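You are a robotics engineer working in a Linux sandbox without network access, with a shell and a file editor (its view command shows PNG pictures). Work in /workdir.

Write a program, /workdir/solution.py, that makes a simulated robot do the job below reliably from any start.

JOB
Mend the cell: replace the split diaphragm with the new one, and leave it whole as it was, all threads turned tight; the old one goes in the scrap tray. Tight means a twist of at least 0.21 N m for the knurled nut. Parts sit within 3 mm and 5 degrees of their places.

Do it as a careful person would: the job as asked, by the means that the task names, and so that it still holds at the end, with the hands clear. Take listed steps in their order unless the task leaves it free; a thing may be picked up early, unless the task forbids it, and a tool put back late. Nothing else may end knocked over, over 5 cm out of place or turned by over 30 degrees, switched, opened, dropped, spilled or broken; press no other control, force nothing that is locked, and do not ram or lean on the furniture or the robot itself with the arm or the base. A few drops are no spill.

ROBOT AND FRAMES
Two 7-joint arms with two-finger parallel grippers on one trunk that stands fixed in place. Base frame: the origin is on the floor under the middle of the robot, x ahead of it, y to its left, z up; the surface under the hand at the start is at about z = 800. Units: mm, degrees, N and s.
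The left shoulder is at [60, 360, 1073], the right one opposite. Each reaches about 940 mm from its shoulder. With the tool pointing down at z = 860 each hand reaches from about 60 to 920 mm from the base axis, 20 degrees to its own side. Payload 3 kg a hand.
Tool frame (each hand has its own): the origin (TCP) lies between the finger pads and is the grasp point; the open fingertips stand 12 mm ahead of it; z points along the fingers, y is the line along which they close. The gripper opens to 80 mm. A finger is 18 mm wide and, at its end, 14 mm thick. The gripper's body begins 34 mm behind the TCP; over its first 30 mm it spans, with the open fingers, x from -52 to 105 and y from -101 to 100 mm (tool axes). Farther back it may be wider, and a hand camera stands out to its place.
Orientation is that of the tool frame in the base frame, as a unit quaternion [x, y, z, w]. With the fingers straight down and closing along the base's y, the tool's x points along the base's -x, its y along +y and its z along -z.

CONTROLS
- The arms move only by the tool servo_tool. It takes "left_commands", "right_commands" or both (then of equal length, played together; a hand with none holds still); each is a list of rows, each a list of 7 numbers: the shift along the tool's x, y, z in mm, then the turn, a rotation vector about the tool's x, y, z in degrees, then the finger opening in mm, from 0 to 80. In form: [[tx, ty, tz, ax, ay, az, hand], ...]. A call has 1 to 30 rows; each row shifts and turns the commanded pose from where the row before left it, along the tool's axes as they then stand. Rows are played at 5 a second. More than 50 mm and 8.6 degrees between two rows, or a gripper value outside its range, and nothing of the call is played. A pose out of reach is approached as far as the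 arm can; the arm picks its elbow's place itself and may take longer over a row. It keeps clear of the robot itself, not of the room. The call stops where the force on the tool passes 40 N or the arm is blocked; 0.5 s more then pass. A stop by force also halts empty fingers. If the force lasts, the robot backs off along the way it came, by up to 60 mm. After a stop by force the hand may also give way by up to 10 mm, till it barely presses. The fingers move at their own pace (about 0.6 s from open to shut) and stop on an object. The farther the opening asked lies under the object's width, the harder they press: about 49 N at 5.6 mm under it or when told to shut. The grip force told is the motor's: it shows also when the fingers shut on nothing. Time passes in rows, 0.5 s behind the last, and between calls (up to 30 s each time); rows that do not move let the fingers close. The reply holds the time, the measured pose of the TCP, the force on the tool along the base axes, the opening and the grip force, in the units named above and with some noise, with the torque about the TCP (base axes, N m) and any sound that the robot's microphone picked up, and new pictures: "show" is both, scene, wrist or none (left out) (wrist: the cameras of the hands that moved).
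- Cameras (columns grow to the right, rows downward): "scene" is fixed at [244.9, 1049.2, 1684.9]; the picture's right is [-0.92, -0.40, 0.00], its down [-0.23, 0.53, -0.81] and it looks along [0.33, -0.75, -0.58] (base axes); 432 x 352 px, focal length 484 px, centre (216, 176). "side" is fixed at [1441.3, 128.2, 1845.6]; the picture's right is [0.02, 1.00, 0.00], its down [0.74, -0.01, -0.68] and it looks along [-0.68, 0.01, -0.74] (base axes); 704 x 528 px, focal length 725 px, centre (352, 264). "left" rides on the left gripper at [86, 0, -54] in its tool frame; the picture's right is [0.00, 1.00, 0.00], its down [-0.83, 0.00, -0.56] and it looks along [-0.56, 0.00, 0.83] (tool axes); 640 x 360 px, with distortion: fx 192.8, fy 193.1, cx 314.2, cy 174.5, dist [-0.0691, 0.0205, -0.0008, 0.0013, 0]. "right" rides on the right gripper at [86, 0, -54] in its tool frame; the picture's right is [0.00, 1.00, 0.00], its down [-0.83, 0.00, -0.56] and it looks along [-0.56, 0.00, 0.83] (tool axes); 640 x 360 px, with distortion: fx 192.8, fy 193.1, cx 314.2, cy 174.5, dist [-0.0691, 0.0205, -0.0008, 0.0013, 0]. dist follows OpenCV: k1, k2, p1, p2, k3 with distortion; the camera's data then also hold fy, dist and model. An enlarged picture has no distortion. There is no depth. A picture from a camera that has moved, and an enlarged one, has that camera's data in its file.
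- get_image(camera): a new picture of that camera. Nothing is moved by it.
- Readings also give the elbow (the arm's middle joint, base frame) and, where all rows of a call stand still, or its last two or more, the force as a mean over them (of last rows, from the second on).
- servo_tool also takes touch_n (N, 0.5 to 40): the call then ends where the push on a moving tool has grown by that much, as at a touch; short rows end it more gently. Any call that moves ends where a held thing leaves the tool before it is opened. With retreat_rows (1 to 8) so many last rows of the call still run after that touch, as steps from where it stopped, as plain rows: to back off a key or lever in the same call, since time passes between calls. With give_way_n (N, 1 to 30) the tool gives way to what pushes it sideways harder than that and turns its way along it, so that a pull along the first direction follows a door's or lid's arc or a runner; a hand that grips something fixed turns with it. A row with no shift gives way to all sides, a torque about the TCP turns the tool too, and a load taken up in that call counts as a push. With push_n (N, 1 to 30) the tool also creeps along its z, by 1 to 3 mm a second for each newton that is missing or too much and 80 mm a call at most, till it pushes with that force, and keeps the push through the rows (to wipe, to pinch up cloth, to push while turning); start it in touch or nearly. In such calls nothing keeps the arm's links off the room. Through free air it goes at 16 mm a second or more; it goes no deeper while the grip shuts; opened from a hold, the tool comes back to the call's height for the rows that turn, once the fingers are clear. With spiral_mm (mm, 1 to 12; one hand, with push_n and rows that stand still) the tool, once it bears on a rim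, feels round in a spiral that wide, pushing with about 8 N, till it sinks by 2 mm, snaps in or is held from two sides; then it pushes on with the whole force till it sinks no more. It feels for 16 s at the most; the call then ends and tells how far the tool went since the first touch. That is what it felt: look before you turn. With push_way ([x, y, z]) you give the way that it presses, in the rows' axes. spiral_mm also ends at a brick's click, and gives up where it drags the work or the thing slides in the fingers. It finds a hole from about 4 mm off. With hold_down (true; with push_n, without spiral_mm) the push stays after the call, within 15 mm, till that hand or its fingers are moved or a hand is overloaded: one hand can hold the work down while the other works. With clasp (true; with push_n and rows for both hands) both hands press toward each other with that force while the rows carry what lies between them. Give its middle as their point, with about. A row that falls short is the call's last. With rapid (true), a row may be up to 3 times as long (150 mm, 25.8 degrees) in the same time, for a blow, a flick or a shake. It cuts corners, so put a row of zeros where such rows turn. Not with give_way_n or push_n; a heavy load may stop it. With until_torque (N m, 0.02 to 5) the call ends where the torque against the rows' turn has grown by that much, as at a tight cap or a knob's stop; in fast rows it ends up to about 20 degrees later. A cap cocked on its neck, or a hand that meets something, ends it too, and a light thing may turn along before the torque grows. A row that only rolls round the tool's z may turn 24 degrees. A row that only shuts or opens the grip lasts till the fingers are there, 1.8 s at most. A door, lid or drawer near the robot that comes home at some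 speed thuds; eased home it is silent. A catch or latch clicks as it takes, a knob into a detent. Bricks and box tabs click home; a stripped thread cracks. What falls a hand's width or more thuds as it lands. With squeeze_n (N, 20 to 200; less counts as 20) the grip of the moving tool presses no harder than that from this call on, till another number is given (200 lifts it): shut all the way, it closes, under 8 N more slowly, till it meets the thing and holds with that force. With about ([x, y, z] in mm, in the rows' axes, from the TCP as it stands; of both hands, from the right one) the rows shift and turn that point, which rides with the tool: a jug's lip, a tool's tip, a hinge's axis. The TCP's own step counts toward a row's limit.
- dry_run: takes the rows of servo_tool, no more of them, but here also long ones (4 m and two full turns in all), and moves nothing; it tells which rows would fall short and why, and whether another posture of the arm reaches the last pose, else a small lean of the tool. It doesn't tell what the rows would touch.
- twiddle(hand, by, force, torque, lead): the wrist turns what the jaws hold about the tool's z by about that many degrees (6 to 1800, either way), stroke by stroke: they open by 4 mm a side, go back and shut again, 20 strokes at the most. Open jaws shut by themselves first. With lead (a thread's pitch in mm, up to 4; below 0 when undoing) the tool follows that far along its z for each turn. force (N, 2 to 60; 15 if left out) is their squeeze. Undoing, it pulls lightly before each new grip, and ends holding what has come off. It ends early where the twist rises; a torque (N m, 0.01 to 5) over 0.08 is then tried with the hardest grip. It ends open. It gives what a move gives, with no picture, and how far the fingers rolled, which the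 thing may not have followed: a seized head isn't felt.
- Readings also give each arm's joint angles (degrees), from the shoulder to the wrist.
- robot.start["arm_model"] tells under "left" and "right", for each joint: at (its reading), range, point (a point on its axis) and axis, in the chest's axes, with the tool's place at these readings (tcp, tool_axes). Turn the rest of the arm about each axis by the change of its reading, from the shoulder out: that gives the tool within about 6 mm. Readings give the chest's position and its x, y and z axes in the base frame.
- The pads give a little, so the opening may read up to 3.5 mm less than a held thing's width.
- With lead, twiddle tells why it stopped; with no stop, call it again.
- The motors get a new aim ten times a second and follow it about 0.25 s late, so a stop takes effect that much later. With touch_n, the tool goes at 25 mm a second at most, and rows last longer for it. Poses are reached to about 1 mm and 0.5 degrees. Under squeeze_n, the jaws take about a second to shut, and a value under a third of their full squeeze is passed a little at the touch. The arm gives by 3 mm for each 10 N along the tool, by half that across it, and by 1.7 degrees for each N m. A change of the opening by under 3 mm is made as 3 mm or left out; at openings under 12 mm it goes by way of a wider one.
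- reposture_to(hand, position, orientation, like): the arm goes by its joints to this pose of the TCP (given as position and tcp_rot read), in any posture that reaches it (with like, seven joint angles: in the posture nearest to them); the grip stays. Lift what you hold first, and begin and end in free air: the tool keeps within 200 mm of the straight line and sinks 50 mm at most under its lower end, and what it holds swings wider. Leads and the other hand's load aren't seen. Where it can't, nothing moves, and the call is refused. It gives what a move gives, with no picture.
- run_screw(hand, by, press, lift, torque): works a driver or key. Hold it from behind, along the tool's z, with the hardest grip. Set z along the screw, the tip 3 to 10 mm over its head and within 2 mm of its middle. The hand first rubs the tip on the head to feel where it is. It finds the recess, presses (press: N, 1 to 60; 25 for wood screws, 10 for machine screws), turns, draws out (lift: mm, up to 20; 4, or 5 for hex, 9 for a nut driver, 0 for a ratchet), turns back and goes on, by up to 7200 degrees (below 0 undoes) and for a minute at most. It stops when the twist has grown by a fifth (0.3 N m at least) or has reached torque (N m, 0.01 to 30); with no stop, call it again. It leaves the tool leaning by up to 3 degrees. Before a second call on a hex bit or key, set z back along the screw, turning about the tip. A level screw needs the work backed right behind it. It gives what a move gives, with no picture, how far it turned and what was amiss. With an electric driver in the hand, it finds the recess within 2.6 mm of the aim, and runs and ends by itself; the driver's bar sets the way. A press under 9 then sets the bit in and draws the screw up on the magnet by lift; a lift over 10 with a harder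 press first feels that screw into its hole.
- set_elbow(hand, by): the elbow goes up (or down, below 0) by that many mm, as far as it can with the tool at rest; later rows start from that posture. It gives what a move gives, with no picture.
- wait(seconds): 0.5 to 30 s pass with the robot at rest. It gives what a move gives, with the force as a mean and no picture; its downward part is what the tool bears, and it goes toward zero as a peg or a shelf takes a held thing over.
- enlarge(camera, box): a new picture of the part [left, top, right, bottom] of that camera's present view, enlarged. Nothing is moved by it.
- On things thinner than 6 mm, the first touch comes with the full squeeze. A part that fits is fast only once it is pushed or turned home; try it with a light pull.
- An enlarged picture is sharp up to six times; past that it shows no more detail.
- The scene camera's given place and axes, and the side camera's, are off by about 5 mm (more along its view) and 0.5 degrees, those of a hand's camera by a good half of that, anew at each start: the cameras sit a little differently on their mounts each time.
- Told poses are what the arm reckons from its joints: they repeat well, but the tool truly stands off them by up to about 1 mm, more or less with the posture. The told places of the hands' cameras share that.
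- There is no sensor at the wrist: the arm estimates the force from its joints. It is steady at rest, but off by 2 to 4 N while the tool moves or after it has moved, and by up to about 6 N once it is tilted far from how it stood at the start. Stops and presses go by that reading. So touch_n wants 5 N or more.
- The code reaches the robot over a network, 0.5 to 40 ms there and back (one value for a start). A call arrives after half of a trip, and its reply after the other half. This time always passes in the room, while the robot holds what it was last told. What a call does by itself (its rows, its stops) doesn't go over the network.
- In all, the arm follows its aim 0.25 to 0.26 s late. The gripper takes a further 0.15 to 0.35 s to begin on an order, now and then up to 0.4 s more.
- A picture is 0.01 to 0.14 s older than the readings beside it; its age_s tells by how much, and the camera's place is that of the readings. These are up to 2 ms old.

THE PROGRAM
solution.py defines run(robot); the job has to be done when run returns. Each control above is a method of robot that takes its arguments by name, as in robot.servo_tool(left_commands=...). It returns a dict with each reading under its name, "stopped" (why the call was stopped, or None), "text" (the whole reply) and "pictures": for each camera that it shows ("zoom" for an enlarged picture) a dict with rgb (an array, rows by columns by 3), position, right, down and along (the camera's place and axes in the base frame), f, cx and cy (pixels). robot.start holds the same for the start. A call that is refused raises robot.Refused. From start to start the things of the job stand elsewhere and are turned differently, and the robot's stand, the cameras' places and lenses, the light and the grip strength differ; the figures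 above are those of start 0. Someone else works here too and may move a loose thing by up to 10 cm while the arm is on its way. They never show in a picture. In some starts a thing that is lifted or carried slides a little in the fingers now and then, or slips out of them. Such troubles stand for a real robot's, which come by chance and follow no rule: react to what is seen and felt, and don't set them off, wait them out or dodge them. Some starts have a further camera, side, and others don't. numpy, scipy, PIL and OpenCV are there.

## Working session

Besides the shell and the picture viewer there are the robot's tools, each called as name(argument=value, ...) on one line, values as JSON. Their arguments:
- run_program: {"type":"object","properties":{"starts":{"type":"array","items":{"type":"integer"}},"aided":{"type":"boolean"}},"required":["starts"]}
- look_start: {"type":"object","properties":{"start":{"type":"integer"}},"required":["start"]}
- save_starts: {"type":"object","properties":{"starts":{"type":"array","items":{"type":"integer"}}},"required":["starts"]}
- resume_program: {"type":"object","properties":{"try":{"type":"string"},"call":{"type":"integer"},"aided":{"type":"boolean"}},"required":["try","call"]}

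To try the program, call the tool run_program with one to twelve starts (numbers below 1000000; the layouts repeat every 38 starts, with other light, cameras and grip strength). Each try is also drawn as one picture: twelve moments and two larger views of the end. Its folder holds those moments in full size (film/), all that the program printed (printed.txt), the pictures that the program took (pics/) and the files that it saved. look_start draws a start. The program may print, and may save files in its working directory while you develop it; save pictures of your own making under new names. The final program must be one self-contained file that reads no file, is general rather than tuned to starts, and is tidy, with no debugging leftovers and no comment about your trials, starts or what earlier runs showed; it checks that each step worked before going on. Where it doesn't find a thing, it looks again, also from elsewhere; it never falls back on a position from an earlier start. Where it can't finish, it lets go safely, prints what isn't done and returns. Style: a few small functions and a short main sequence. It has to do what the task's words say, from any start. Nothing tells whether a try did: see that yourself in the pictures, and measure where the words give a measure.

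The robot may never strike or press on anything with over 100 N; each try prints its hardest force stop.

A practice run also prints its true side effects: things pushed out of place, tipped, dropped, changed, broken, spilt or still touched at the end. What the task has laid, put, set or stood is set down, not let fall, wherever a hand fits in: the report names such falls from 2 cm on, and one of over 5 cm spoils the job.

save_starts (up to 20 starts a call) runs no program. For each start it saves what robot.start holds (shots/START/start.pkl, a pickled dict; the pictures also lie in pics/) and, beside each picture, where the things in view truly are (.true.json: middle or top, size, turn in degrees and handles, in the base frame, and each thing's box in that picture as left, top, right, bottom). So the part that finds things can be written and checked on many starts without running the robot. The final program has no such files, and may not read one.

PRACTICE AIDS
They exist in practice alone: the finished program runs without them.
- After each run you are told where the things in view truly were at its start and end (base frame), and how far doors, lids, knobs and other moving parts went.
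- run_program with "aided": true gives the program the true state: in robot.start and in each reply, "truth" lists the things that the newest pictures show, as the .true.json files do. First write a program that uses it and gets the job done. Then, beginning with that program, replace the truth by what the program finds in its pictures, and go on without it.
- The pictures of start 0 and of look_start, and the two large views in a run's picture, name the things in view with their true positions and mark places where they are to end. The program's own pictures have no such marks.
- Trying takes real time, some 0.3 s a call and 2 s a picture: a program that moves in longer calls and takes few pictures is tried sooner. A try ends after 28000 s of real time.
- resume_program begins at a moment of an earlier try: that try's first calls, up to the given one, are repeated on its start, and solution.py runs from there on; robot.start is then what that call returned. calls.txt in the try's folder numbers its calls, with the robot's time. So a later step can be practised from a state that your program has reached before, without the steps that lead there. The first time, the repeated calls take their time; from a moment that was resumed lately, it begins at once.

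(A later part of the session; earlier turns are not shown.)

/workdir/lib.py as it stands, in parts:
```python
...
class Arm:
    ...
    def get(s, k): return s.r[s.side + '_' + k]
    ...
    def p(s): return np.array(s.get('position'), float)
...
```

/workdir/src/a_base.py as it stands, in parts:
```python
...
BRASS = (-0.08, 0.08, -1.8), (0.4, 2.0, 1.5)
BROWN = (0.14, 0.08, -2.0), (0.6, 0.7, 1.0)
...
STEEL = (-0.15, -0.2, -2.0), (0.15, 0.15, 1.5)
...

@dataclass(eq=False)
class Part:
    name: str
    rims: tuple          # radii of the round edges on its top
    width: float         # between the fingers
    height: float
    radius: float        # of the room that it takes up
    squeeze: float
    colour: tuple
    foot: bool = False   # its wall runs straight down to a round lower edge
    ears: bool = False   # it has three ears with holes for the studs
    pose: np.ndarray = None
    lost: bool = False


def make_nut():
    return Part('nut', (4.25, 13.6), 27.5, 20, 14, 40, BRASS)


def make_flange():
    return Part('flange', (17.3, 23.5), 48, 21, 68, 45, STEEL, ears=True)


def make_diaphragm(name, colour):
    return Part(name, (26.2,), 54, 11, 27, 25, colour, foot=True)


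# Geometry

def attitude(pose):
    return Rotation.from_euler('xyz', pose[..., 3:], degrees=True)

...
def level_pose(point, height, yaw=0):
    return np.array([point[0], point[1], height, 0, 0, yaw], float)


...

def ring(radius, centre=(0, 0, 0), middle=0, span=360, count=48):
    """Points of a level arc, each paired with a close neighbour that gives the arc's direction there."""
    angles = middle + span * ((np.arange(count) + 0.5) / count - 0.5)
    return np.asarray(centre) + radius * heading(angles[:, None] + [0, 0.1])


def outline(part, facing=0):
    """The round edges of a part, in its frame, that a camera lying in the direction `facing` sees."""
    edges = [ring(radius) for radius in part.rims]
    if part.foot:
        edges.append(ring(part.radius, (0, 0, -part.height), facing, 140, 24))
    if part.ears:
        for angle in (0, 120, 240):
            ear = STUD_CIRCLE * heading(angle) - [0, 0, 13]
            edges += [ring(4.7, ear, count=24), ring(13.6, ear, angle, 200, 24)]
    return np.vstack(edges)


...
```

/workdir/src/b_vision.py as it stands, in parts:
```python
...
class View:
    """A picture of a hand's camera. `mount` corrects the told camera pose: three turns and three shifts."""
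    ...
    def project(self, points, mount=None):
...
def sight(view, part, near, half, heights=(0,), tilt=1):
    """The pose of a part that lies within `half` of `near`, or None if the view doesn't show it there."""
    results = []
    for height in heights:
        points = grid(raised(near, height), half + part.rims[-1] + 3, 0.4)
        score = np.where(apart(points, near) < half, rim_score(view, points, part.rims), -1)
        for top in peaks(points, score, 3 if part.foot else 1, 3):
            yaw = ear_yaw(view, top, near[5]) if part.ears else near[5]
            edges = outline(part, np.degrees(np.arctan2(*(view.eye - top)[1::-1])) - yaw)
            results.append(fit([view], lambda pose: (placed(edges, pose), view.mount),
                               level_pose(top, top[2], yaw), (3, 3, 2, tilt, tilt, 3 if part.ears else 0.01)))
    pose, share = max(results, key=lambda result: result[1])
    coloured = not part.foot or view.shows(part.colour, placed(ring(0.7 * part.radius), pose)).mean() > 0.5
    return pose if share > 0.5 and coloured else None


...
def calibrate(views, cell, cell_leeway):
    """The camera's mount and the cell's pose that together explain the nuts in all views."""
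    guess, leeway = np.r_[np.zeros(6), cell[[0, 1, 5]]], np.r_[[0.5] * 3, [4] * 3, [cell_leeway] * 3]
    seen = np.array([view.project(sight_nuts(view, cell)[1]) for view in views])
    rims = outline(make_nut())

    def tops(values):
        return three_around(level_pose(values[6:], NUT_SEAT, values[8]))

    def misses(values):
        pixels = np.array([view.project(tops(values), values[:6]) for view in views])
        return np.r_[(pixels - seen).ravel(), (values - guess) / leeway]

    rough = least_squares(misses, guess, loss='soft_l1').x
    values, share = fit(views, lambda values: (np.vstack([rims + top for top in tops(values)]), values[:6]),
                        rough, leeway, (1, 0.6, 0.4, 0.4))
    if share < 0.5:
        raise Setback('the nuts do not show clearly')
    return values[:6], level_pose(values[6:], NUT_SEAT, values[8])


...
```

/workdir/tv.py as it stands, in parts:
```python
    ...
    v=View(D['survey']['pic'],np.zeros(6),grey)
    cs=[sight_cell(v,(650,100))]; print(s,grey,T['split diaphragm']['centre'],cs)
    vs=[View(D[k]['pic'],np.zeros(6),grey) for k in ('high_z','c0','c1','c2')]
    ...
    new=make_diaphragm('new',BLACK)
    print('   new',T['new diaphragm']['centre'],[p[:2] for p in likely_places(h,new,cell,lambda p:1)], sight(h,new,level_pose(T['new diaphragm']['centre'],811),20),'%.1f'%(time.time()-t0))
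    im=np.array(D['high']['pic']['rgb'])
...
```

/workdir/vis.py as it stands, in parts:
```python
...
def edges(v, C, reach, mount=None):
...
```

View /workdir/pics/a.png

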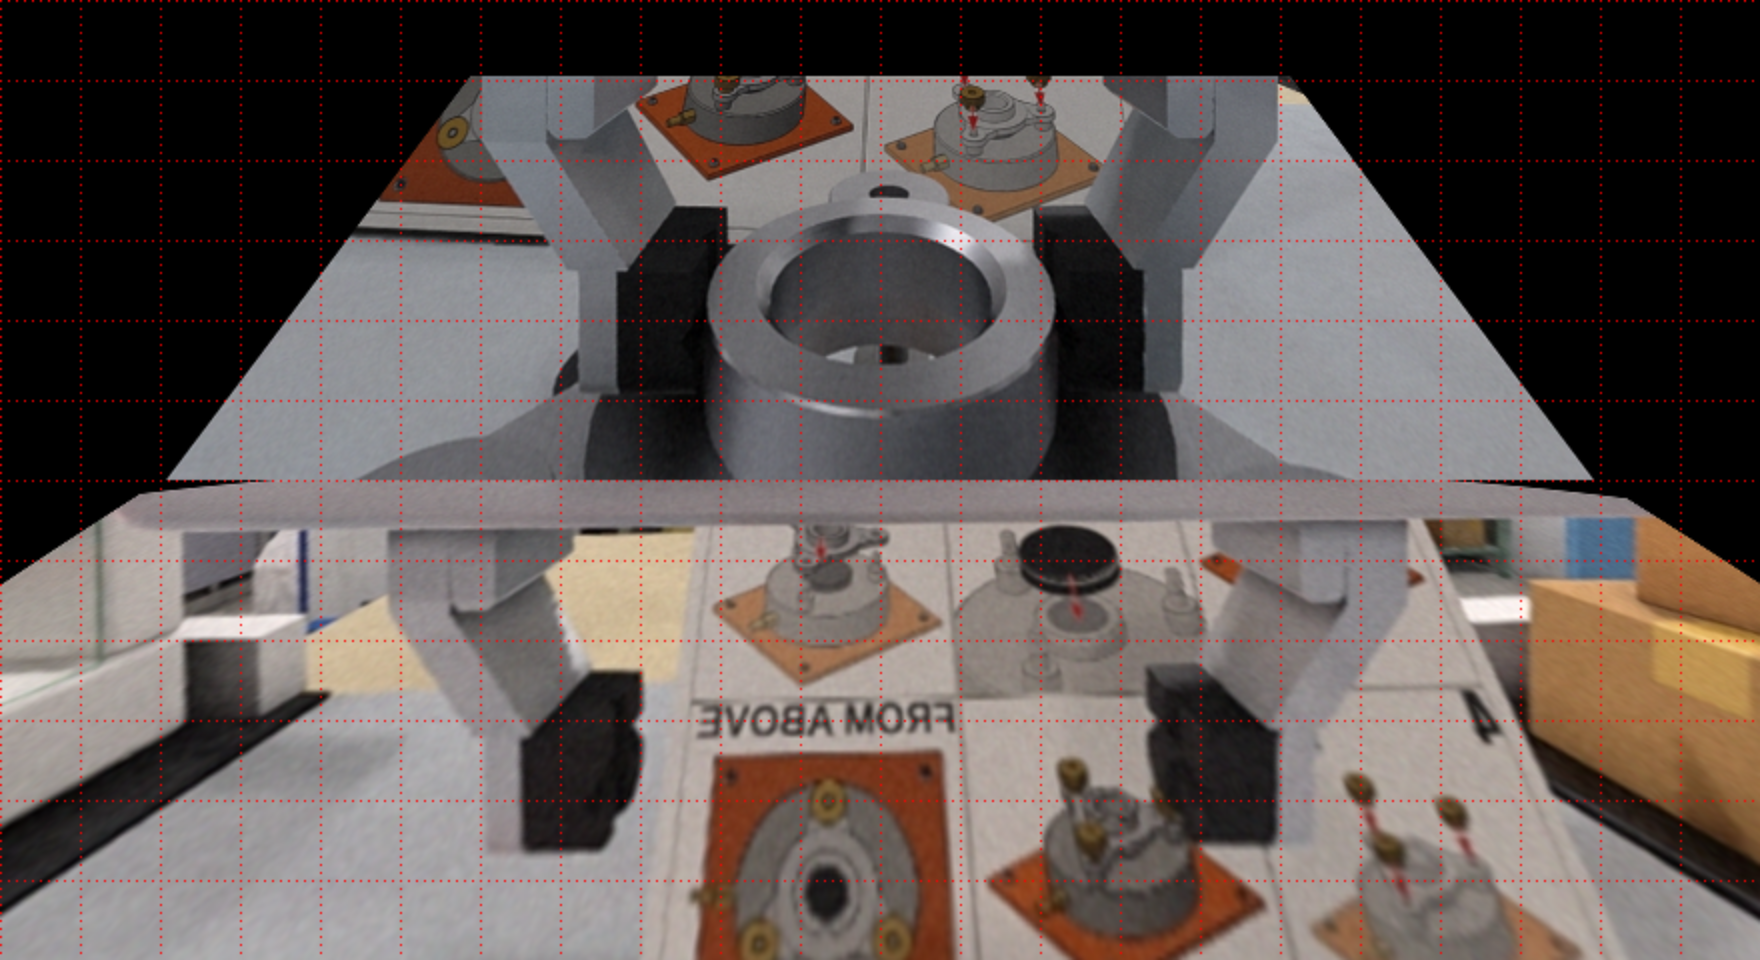

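```bash
cd /workdir && sed -i "s/cs=\[sight_cell(v,(650,100))\]/cs=[c for c in (sight_cell(v,(650,100)),sight_cell(View(D['high']['pic'],np.zeros(6),grey),(650,100))) if c is not None]/; s/likely_places(h,new/likely_places(v,new/" tv.py && python3 tv.py | tail -25
cat > tv2.py <<'E'
import pickle,glob,time,numpy as np
np.set_printoptions(suppress=True, precision=2, linewidth=200)
exec(open('src/a_base.py').read()+open('src/b_vision.py').read())
D=pickle.load(open('runs/010_start10/views.pkl','rb'))
S=pickle.load(open('shots/10/start.pkl','rb'))
grey=np.median(S['pictures']['left']['rgb'][:150,160:480],(0,1))
mount,cell=calibrate([View(D[k]['pic'],np.zeros(6),grey) for k in ('c0','c1','c2')],level_pose((653,62),886),9); print(mount,cell)
_fit=fit
def fit(*a,**k):
    r=_fit(*a,**k); print('      ',r[0],'%.2f'%r[1]); return r
for k in D:
    part={'n':make_nut(),'f':make_flange(),'o':make_diaphragm('old',BROWN)}.get(k[0])
    if part is None: continue
    v=View(D[k]['pic'],mount,grey); p=D[k]['p']; t0=time.time()
    if k.endswith(('held','over','grip')): r=sight(v,part,level_pose(p,p[2]-2),8,(0,-4,-8),6)
    elif k.endswith('_on'): r=sight(v,part,level_pose(cell,879 if k[0]=='f' else 858),25)
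    else: r=sight(v,part,level_pose(p+[5,-4,0],800+part.height),25)
    print(k,p,r,'%.2f'%(time.time()-t0))
E
python3 tv2.py
```

```text
5 [155. 155. 149.] [717.0, 37.0, 852.0] [array([720.5,  32.5, 886. ,   0. ,   0. ,  -6. ]), array([721. ,  33.5, 886. ,   0. ,   0. ,  -6. ])]
   cell [716.81  37.26 886.     0.     0.    -4.09] 0.86 [ 0.04 -0.01 -0.04  2.86 -4.35 -3.46]
   tray [675.0, -291.0, 815.0] -94.0 [ 674.08 -292.16  830.      0.      0.     86.1 ] [ 673.79 -290.95  830.      0.      0.     85.91]
   leaf [872.35 -63.89 800.     0.     0.   -19.  ] [869.48 -66.07 800.     0.     0.   -19.  ]
   new [581.0, -31.0, 805.0] [array([578.81, -28.74]), array([ 877.31, -217.74]), array([1021.31, -120.24])] [580.87 -29.82 811.62   0.04   0.12   0.  ] 2.2
6 [144. 157. 168.] [684.0, 224.0, 852.0] [array([688.5, 220. , 886. ,   0. ,   0. ,   0. ]), array([687.5, 220.5, 886. ,   0. ,   0. ,   0. ])]
   cell [684.29 223.82 886.     0.     0.     2.39] 0.89 [-0.    0.1  -0.02  2.9  -2.87 -2.5 ]
   tray [759.0, 50.0, 815.0] -75.0 [763.05  50.03 830.     0.     0.   105.26] [760.95  50.33 830.     0.     0.   104.93]
   leaf [895.38 285.56 800.     0.     0.    -7.  ] [893.3  288.36 800.     0.     0.    -8.  ]
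   new [512.0, 168.0, 805.0] [array([511.79, 166.82]), array([967.79, 159.32]), array([934.79, 358.82])] None 2.3
7 [161. 166. 169.] [782.0, 293.0, 852.0] [array([781. , 290.5, 886. ,   0. ,   0. ,   6. ])]
   cell [782.6  292.68 886.     0.     0.     7.18] 0.86 [-0.2  -0.16 -0.18  1.46  0.21 -4.34]
   tray [692.0, 34.0, 815.0] -20.0 [693.7   33.73 830.     0.     0.   160.82] [693.3   33.61 830.     0.     0.   160.02]
   leaf [935.65 270.48 800.     0.     0.    11.  ] [933.68 270.1  800.     0.     0.    11.  ]
   new [864.0, 149.0, 805.0] [array([859.1 , 148.68]), array([1021.1 ,  145.68]), array([1109.6 ,  399.18])] [865.59 149.34 811.02   0.1    0.28  -0.  ] 2.3
8 [164. 159. 154.] [641.0, 111.0, 852.0] [array([644. , 108.5, 886. ,   0. ,   0. ,  -3. ]), array([643.5, 108.5, 886. ,   0. ,   0. ,  -3. ])]
   cell [641.1  111.11 886.     0.     0.    -0.19] 0.86 [-0.06  0.21  0.06  1.64 -3.24  1.89]
   tray [620.0, -219.0, 815.0] -90.0 [ 622.1  -218.89  830.      0.      0.     90.  ] [ 620.1  -219.89  830.      0.      0.     90.  ]
   leaf [831.1   12.11 800.     0.     0.     0.  ] [832.91   9.44 800.     0.     0.     1.  ]
   new [760.0, 81.0, 805.0] [array([761.1 ,  79.61]), array([929.1 ,  12.11]), array([956.1 , 384.11])] [759.81  81.42 810.64   0.07   0.29  -0.  ] 2.2
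9 [147. 148. 152.] [750.0, 45.0, 852.0] [array([752. ,  43.5, 886. ,   0. ,   0. ,  -3. ]), array([749.5,  43.5, 886. ,   0. ,   0. ,  -3. ])]
   cell [749.83  44.79 886.     0.     0.    -2.86] 0.88 [ 0.02 -0.29 -0.2   1.83 -0.92  5.55]
   tray [712.0, -284.0, 815.0] -93.0 [ 715.9  -284.69  830.      0.      0.     87.27] [ 714.02 -285.47  830.      0.      0.     87.14]
   leaf [948.7   10.58 800.     0.     0.     4.  ] [948.91   7.59 800.     0.     0.     4.  ]
   new [784.0, -139.0, 805.0] [array([ 787.33, -138.21]), array([ 943.33, -195.21]), array([ 982.33, -165.21])] [ 786.03 -139.23  811.15   -0.04   -0.02    0.  ] 2.2
[ 0.01 -0.03 -0.03  0.85 -0.26  6.58] [650.21  66.53 886.     0.     0.     2.46]
       [704.17  69.07 911.74  -0.59   0.1    0.  ] 0.93
       [704.47  69.64 911.34  -0.28  -0.1    0.  ] 0.93
       [702.74  64.82 901.25   0.68  -0.8   -0.  ] 0.36
n0_held [704.3  69.2 912.1] [704.17  69.07 911.74  -0.59   0.1    0.  ] 0.04
       [640.44 260.25 834.82   0.03   0.29   0.  ] 0.91
       [640.87 260.24 834.55   0.01   0.05   0.  ] 0.91
       [635.82 259.5  825.22   4.61  -4.87  -0.  ] 0.33
n0_over [640.5 260.1 835.3] [640.44 260.25 834.82   0.03   0.29   0.  ] 0.04
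       [639.5  260.17 819.62  -0.03  -0.07  -0.  ] 0.97
n0_parked [640.1 260.2 879.6] [639.5  260.17 819.62  -0.03  -0.07  -0.  ] 0.02
       [620.92 111.75 912.11  -0.28   0.05   0.  ] 0.91
       [621.2  112.32 911.72   0.03  -0.1    0.  ] 0.93
       [618.79 106.39 902.52  -1.19  -3.52   0.  ] 0.38
n1_held [621.2 111.8 912.9] [621.2  112.32 911.72   0.03  -0.1    0.  ] 0.04
       [570.14 259.84 834.27   0.27   0.25   0.  ] 0.93
       [570.66 259.82 833.95   0.26  -0.03   0.  ] 0.93
       [567.   259.3  823.2    4.01  -5.59  -0.  ] 0.45
n1_over [570.2 259.9 834.6] [570.14 259.84 834.27   0.27   0.25   0.  ] 0.04
       [570.91 259.8  819.82  -0.23  -0.06  -0.  ] 0.97
n1_parked [569.8 260.8 880.5] [570.91 259.8  819.82  -0.23  -0.06  -0.  ] 0.02
       [625.64  18.28 911.99  -3.22   1.87   0.  ] 0.92
       [626.25  19.27 911.29  -2.83   1.48   0.  ] 0.86
       [622.42  14.59 902.45   3.75  -6.87   0.  ] 0.33
n2_held [625.7  18.2 913. ] [625.64  18.28 911.99  -3.22   1.87   0.  ] 0.03
       [499.6  259.32 835.21  -0.17   3.67   0.  ] 0.93
       [500.29 259.29 834.78  -0.24   3.34   0.  ] 0.95
       [496.28 259.25 826.33  -0.38   0.2    0.  ] 0.50
n2_over [499.4 259.2 836. ] [500.29 259.29 834.78  -0.24   3.34   0.  ] 0.04
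       [499.23 260.12 820.02  -0.3   -0.08  -0.  ] 0.97
n2_parked [499.8 260.5 880.2] [499.23 260.12 820.02  -0.3   -0.08  -0.  ] 0.02
       [650.64  66.73 879.31  -0.1    0.15   2.34] 0.85
flange_on [641.4  67.  939.1] [650.64  66.73 879.31  -0.1    0.15   2.34] 0.05
       [650.22  65.94 879.35   0.01   0.07   2.38] 0.79
       [656.76  66.67 872.94  -1.36  -0.24 -29.67] 0.36
       [656.87  63.5  868.98   1.24  -0.1    3.58] 0.37
flange_grip [649.7  65.8 879.1] [650.22  65.94 879.35   0.01   0.07   2.38] 0.12
       [649.84  66.05 909.6   -0.02   0.13   2.32] 0.87
       [657.22  66.45 902.51  -0.94  -0.48   8.51] 0.35
       [655.47  65.81 899.8   -0.09   0.1    6.85] 0.31
flange_held [649.   65.9 909.4] [649.84  66.05 909.6   -0.02   0.13   2.32] 0.12
       [620.75 380.43 821.1    0.12   0.23   2.51] 0.90
flange_parked [619.5 380.  889.7] [620.75 380.43 821.1    0.12   0.23   2.51] 0.05
       [650.43  66.59 857.83  -0.02   0.03   0.  ] 0.88
       [648.33  66.76 859.91  -0.03  -0.17   0.  ] 0.79
       [650.42  66.59 857.85  -0.05   0.05  -0.  ] 0.85
old_on [648.2  65.9 930.4] [650.43  66.59 857.83  -0.02   0.03   0.  ] 0.04
       [648.81  66.14 858.86  -0.24  -0.77  -0.  ] 0.68
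       [647.19  66.31 859.16  -0.57  -1.88  -0.  ] 0.71
       [648.96  65.04 859.25   1.07   0.31   0.  ] 0.54
       [650.67  67.2  856.36   1.27  -3.38   0.  ] 0.50
       [645.14  66.98 853.52   0.95  -1.43  -0.  ] 0.42
       [656.65  64.36 855.5    1.69  -0.02   0.  ] 0.54
       [647.61  66.32 850.19  -0.43  -0.16  -0.  ] 0.38
       [651.84  65.02 852.23  -3.51   3.29   0.  ] 0.53
       [642.24  69.24 852.11  -2.16   2.18   0.  ] 0.40
old_grip [650.6  66.5 861. ] [647.19  66.31 859.16  -0.57  -1.88  -0.  ] 0.10
       [648.12  66.09 873.79  -0.51  -0.38  -0.  ] 0.68
       [646.39  65.51 874.13   0.25  -1.55  -0.  ] 0.54
       [648.34  64.41 873.6    1.79  -0.61  -0.  ] 0.53
       [646.71  65.99 867.04  -0.57  -3.34  -0.  ] 0.39
       [655.86  64.35 870.49   1.39   0.4    0.  ] 0.57
       [650.74  66.83 870.82   1.15  -3.5    0.  ] 0.58
       [647.46  65.88 865.41  -0.91  -1.54  -0.  ] 0.51
       [653.09  64.39 866.45  -3.67   1.25   0.  ] 0.49
       [655.69  69.09 865.69  -0.14   0.     0.  ] 0.44
old_held [650.6  66.2 875.8] [648.12  66.09 873.79  -0.51  -0.38  -0.  ] 0.10
       [500.56  21.13 810.89   0.11   0.04   0.  ] 0.90
       [495.22  21.15 810.75  -0.02   0.    -0.  ] 0.36
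       [500.47  21.12 811.13   0.14  -0.01  -0.  ] 0.90
old_parked [499.8  21.1 879.6] [500.56  21.13 810.89   0.11   0.04   0.  ] 0.04
```

View /workdir/pics/a.png

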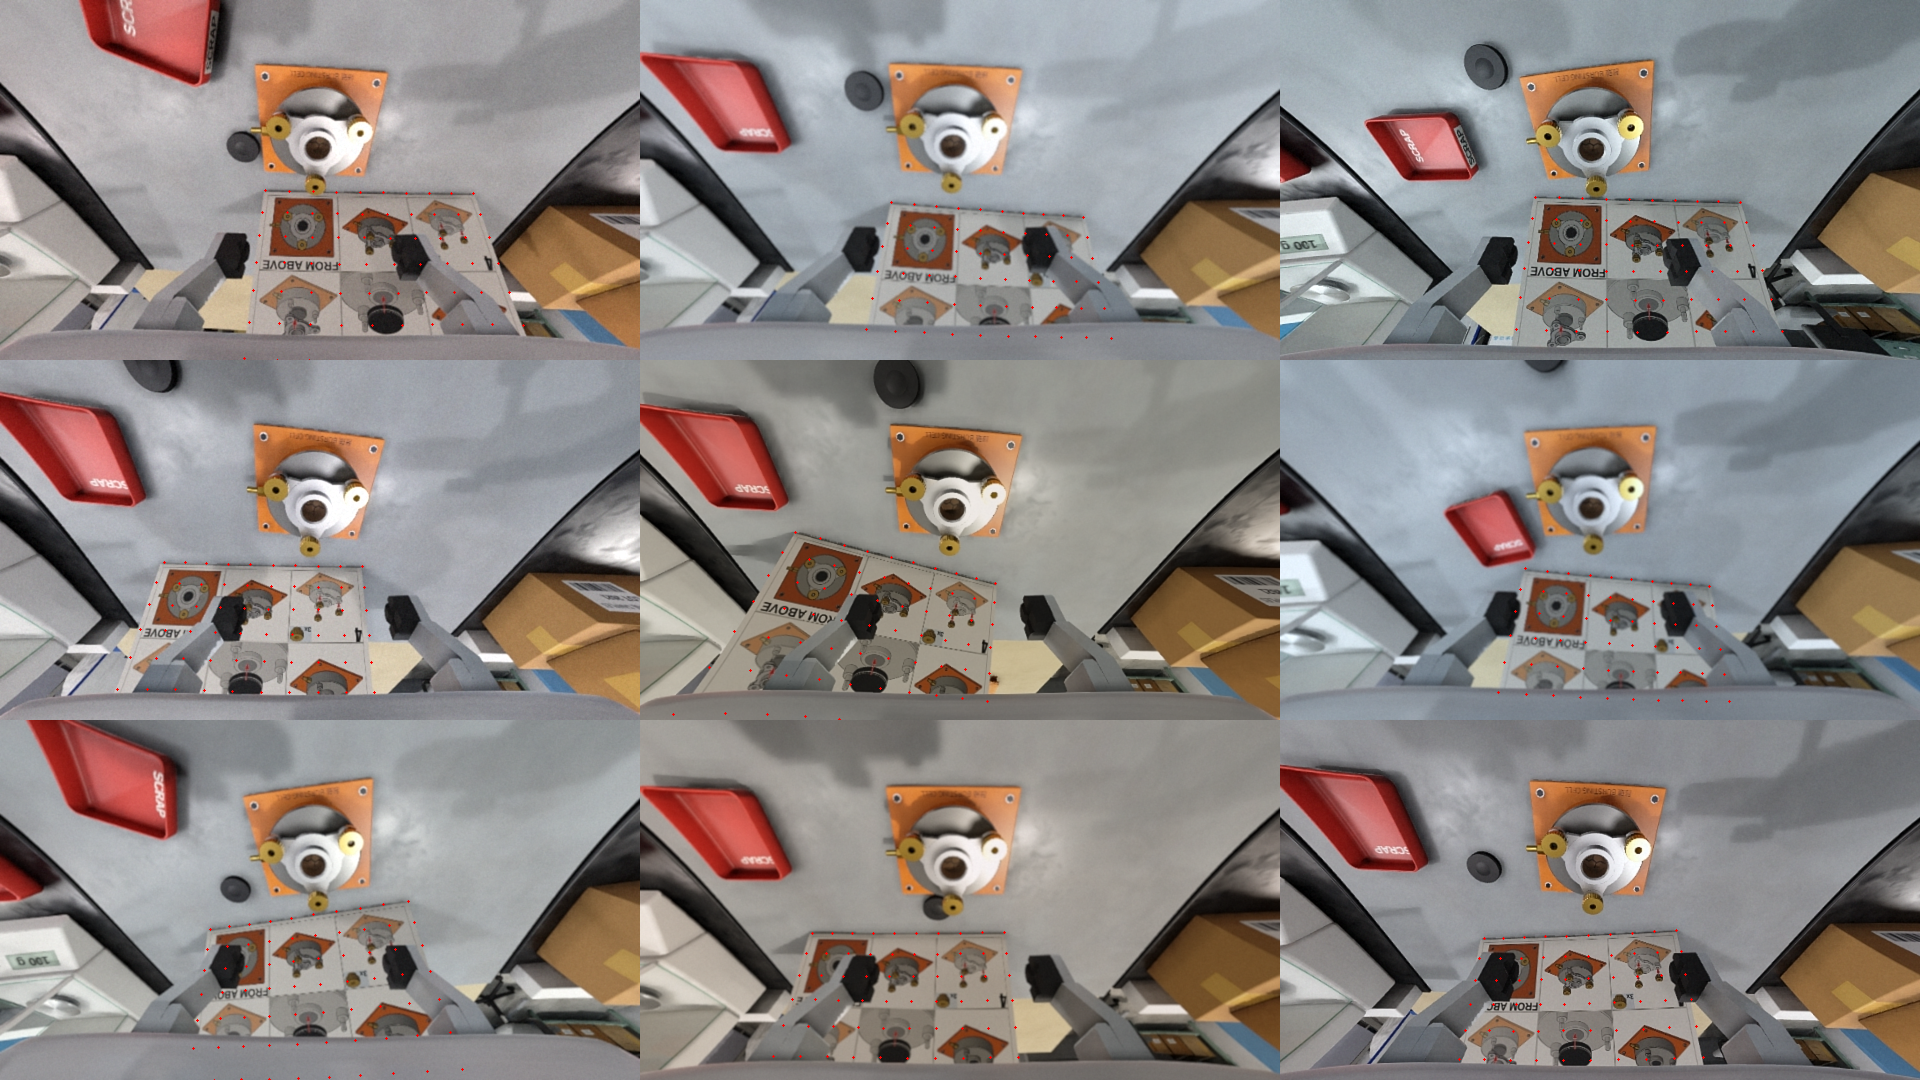

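```bash
cd /workdir && cat > tv3.py <<'E'
import pickle,glob,time,numpy as np
np.set_printoptions(suppress=True, precision=2, linewidth=200)
exec(open('src/a_base.py').read()+open('src/b_vision.py').read())
from PIL import Image
D=pickle.load(open('runs/010_start10/views.pkl','rb'))
mount,cell=calibrate([View(D[k]['pic'],np.zeros(6)) for k in ('c0','c1','c2')],level_pose((653,62),886),9); print(mount,cell)
ims=[]
for k,c in (('old_grip',(650.45,66.55,857.9)),('old_parked',(500.5,21.1,811))):
    v=View(D[k]['pic'],mount); S=3 if k=='old_grip' else 3
    im=cv2.resize(np.clip((v.rgb/255)**.55*255,0,255).astype(np.uint8),None,fx=S,fy=S,interpolation=cv2.INTER_CUBIC)
    for r,z,col in ((26.2,0,(255,0,0)),(27,-.8,(0,255,0)),(27,-11,(0,0,255))):
        for u in v.project(ring(r,np.add(c,(0,0,z)),count=90)[:,0]): cv2.circle(im,tuple(np.round((u+.5)*S-.5).astype(int)),2,col,-1)
    ims.append(im[:1000,250:1700] if k=='old_grip' else im[330:850,250:1700])
Image.fromarray(np.vstack(ims)).save('pics/a.png')
E
python3 tv3.py
```

```text
[ 0.01 -0.03 -0.03  0.85 -0.26  6.58] [650.21  66.53 886.     0.     0.     2.46]
```

View /workdir/pics/a.png

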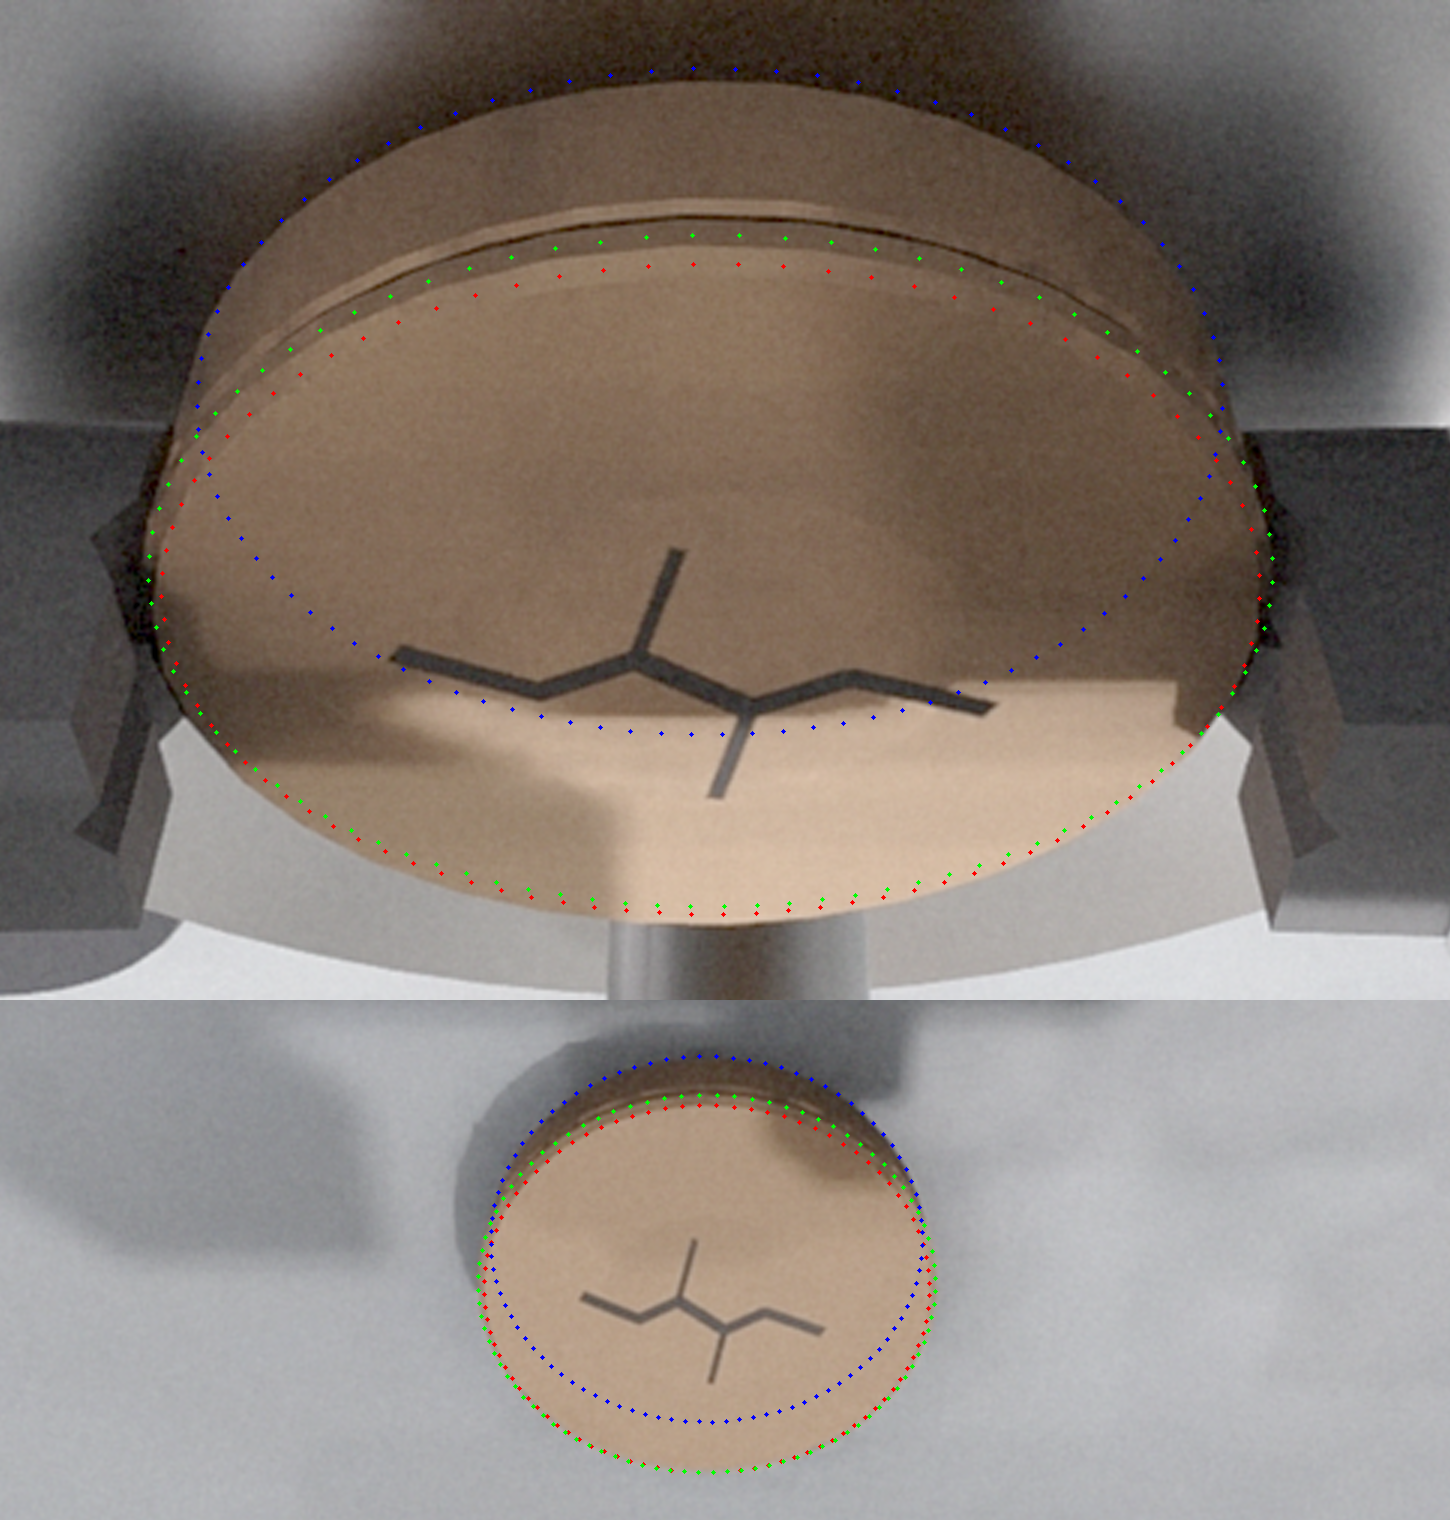

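```bash
cd /workdir && python3 - <<'E'
s=open('src/a_base.py').read()
a=s.index('@dataclass(eq=False)'); b=s.index('# Geometry')
s=s[:a]+'''@dataclass(eq=False)
class Part:
    name: str
    arcs: tuple          # round edges in view: radius, depth under the top, middle (0 faces the camera) and span
    width: float         # between the fingers
    height: float
    radius: float        # of the room that it takes up
    squeeze: float
    colour: tuple
    ears: bool = False   # it has three ears with holes for the studs
    pose: np.ndarray = None
    lost: bool = False

    @property
    def rims(self):
        return [radius for radius, depth, _, _ in self.arcs if depth == 0]


def make_nut():
    return Part('nut', ((4.25, 0, 0, 360), (13.6, 0, 0, 360), (8.55, 20, 0, 120)), 27.5, 20, 14, 40, BRASS)


def make_flange():
    return Part('flange', ((17.3, 0, 0, 360), (23.5, 0, 0, 360)), 48, 21, 68, 45, STEEL, ears=True)


def make_diaphragm(name, colour):
    return Part(name, ((26.2, 0, 180, 180), (27, 11, 0, 160)), 54, 11, 27, 25, colour)


'''+s[b:]
s=s.replace('''    edges = [ring(radius) for radius in part.rims]
    if part.foot:
        edges.append(ring(part.radius, (0, 0, -part.height), facing, 140, 24))
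''','''    edges = [ring(radius, (0, 0, -depth), facing + middle, span) for radius, depth, middle, span in part.arcs]
''')
s=s.replace('''def ring(radius, centre=(0, 0, 0), middle=0, span=360, count=48):''','''def ring(radius, centre=(0, 0, 0), middle=0, span=360):''')
s=s.replace('''    angles = middle + span * ((np.arange(count) + 0.5) / count - 0.5)
''','''    count = int(np.sqrt(radius) * span / 25)
    angles = middle + span * ((np.arange(count) + 0.5) / count - 0.5)
''')
s=s.replace("ring(4.7, ear, count=24), ring(13.6, ear, angle, 200, 24)","ring(4.7, ear), ring(13.6, ear, angle, 200)")
open('src/a_base.py','w').write(s)
s=open('src/b_vision.py').read()
s=s.replace("3 if part.foot else 1, 3)","3, 3)").replace("coloured = not part.foot or","coloured = len(part.rims) > 1 or")
s=s.replace("rims = outline(make_nut())","rims = np.vstack([ring(radius) for radius in make_nut().rims])")
open('src/b_vision.py','w').write(s)
E
python3 tv2.py | grep -v "^      " ; python3 tv2.py | grep -B9 "old_held\|n2_over"; python3 tv.py | grep "cell\|new"
```

```text
[ 0.01 -0.04 -0.05  0.9  -0.24  6.6 ] [650.22  66.54 886.     0.     0.     2.48]
n0_held [704.3  69.2 912.1] [704.26  69.3  911.58  -0.54   0.02   0.  ] 0.08
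n0_over [640.5 260.1 835.3] [640.66 260.28 834.67  -0.02   0.22   0.  ] 0.08
n0_parked [640.1 260.2 879.6] [639.35 260.17 819.79  -0.2   -0.1   -0.  ] 0.03
n1_held [621.2 111.8 912.9] [620.92 111.8  912.08  -0.28   0.1    0.  ] 0.08
n1_over [570.2 259.9 834.6] [570.1  259.87 834.29   0.25   0.32   0.  ] 0.08
n1_parked [569.8 260.8 880.5] [570.91 259.83 819.78  -0.13  -0.13   0.  ] 0.03
n2_held [625.7  18.2 913. ] [625.69  18.5  911.86  -3.15   1.87   0.  ] 0.08
n2_over [499.4 259.2 836. ] [499.68 259.35 835.15  -0.27   3.65   0.  ] 0.08
n2_parked [499.8 260.5 880.2] [499.41 260.13 819.77  -0.24  -0.25   0.  ] 0.03
flange_on [641.4  67.  939.1] [650.64  66.75 879.31  -0.11   0.14   2.35] 0.12
flange_grip [649.7  65.8 879.1] [650.23  65.97 879.33   0.     0.07   2.41] 0.33
flange_held [649.   65.9 909.4] [649.86  66.08 909.58  -0.05   0.13   2.32] 0.33
flange_parked [619.5 380.  889.7] [620.78 380.45 821.08   0.07   0.25   2.51] 0.12
old_on [648.2  65.9 930.4] [650.48  66.62 857.82   0.18   0.25   0.  ] 0.04
old_grip [650.6  66.5 861. ] [650.62  66.39 858.48  -0.46   0.4   -0.  ] 0.10
old_held [650.6  66.2 875.8] [650.63  66.09 872.97  -0.49   0.49  -0.  ] 0.10
old_parked [499.8  21.1 879.6] [500.57  21.16 811.     0.17   0.28  -0.  ] 0.04
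       [499.68 259.35 835.15  -0.27   3.65   0.  ] 0.91
       [492.36 259.21 834.27   2.68   3.21  -0.  ] 0.33
       [493.75 265.36 834.49   1.19   0.53   0.  ] 0.31
       [499.74 259.35 835.12  -0.28   3.64   0.  ] 0.90
       [500.24 257.56 829.05   1.15  -0.36  -0.  ] 0.30
       [500.34 261.59 828.98   1.51  -1.56  -0.  ] 0.31
       [495.2  259.37 827.26   0.05   1.08   0.  ] 0.51
       [504.92 260.08 825.72   0.1   -2.96   0.  ] 0.38
       [503.71 256.79 826.68  -1.17  -1.99   0.  ] 0.32
n2_over [499.4 259.2 836. ] [499.68 259.35 835.15  -0.27   3.65   0.  ] 0.08
--
       [650.63  66.09 872.97  -0.49   0.49  -0.  ] 0.93
       [644.7   65.44 874.66   0.38  -2.16   0.  ] 0.58
       [649.99  65.69 873.11   0.07   0.09  -0.  ] 0.72
       [644.08  65.4  870.01   0.51   1.67  -0.  ] 0.35
       [655.34  63.86 870.58   2.1    0.08   0.  ] 0.61
       [652.35  66.48 870.93   1.73  -0.76  -0.  ] 0.59
       [647.29  65.61 865.09   0.86  -1.26  -0.  ] 0.33
       [654.05  64.33 866.41   0.71   5.6    0.  ] 0.41
       [656.46  67.33 865.77   5.29   0.19   0.  ] 0.61
old_held [650.6  66.2 875.8] [650.63  66.09 872.97  -0.49   0.49  -0.  ] 0.10
   cell [728.91 154.49 886.     0.     0.    -3.22] 0.85 [-0.05 -0.55 -0.2  -1.92 -3.71 -1.14]
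   new [762.0, 31.0, 805.0] [array([757.41,  31.49]), array([1162.41,  448.49]), array([ 946.41, -166.51])] [761.79  31.   811.6    0.05   0.2   -0.  ] 2.4
   cell [648.26  34.12 886.     0.     0.    -2.22] 0.87 [-0.11 -0.09 -0.15  3.2   0.06  0.13]
   new [594.0, -94.0, 805.0] [array([592.76, -88.88]), array([901.76, -36.38]), array([927.26, 359.62])] [595.29 -93.67 811.16   0.15   0.05   0.  ] 2.4
   cell [757.57 223.32 886.     0.     0.     6.39] 0.89 [ 0.15 -0.09 -0.1   3.28 -4.18  1.93]
   new [672.0, 82.0, 805.0] [array([667.57,  82.32]), array([960.07, 374.82]), array([1014.07,  197.82])] [670.89  82.48 811.99   0.01   0.01   0.  ] 2.3
   cell [642.71 -30.93 886.     0.     0.    -6.32] 0.88 [ 0.13  0.34  0.28 -0.47 -4.95 -3.89]
   new [484.0, -223.0, 805.0] [array([ 483.71, -221.43]), array([ 893.21, -164.43]), array([ 951.71, -165.93])] None 2.3
   cell [716.81  37.26 886.     0.     0.    -4.08] 0.86 [ 0.04 -0.   -0.05  2.85 -4.35 -3.5 ]
   new [581.0, -31.0, 805.0] [array([578.81, -28.74]), array([ 877.31, -217.74]), array([1021.31, -120.24])] [580.8  -29.47 812.51  -0.03   0.1    0.  ] 2.3
   cell [684.28 223.82 886.     0.     0.     2.36] 0.89 [-0.02  0.08 -0.03  2.97 -2.93 -2.46]
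   new [512.0, 168.0, 805.0] [array([511.78, 166.82]), array([967.78, 159.32]), array([934.78, 358.82])] None 2.4
   cell [782.64 292.65 886.     0.     0.     7.16] 0.86 [-0.24 -0.17 -0.19  1.48  0.09 -4.31]
   new [864.0, 149.0, 805.0] [array([860.64, 148.65]), array([1021.14,  145.65]), array([1109.64,  399.15])] [865.99 148.87 810.7    0.3    0.4   -0.  ] 2.3
   cell [641.1  111.1  886.     0.     0.    -0.16] 0.86 [-0.04  0.18  0.05  1.72 -3.19  1.83]
   new [760.0, 81.0, 805.0] [array([759.6,  79.6]), array([929.1,  12.1]), array([956.1, 384.1])] [759.11  81.42 811.08   0.05   0.08   0.  ] 2.3
   cell [749.83  44.8  886.     0.     0.    -2.85] 0.88 [ 0.02 -0.28 -0.2   1.81 -0.91  5.54]
   new [784.0, -139.0, 805.0] [array([ 787.33, -138.2 ]), array([ 943.33, -195.2 ]), array([ 982.33, -165.2 ])] [ 786.12 -139.29  811.19    0.17    0.14    0.  ] 2.3
```

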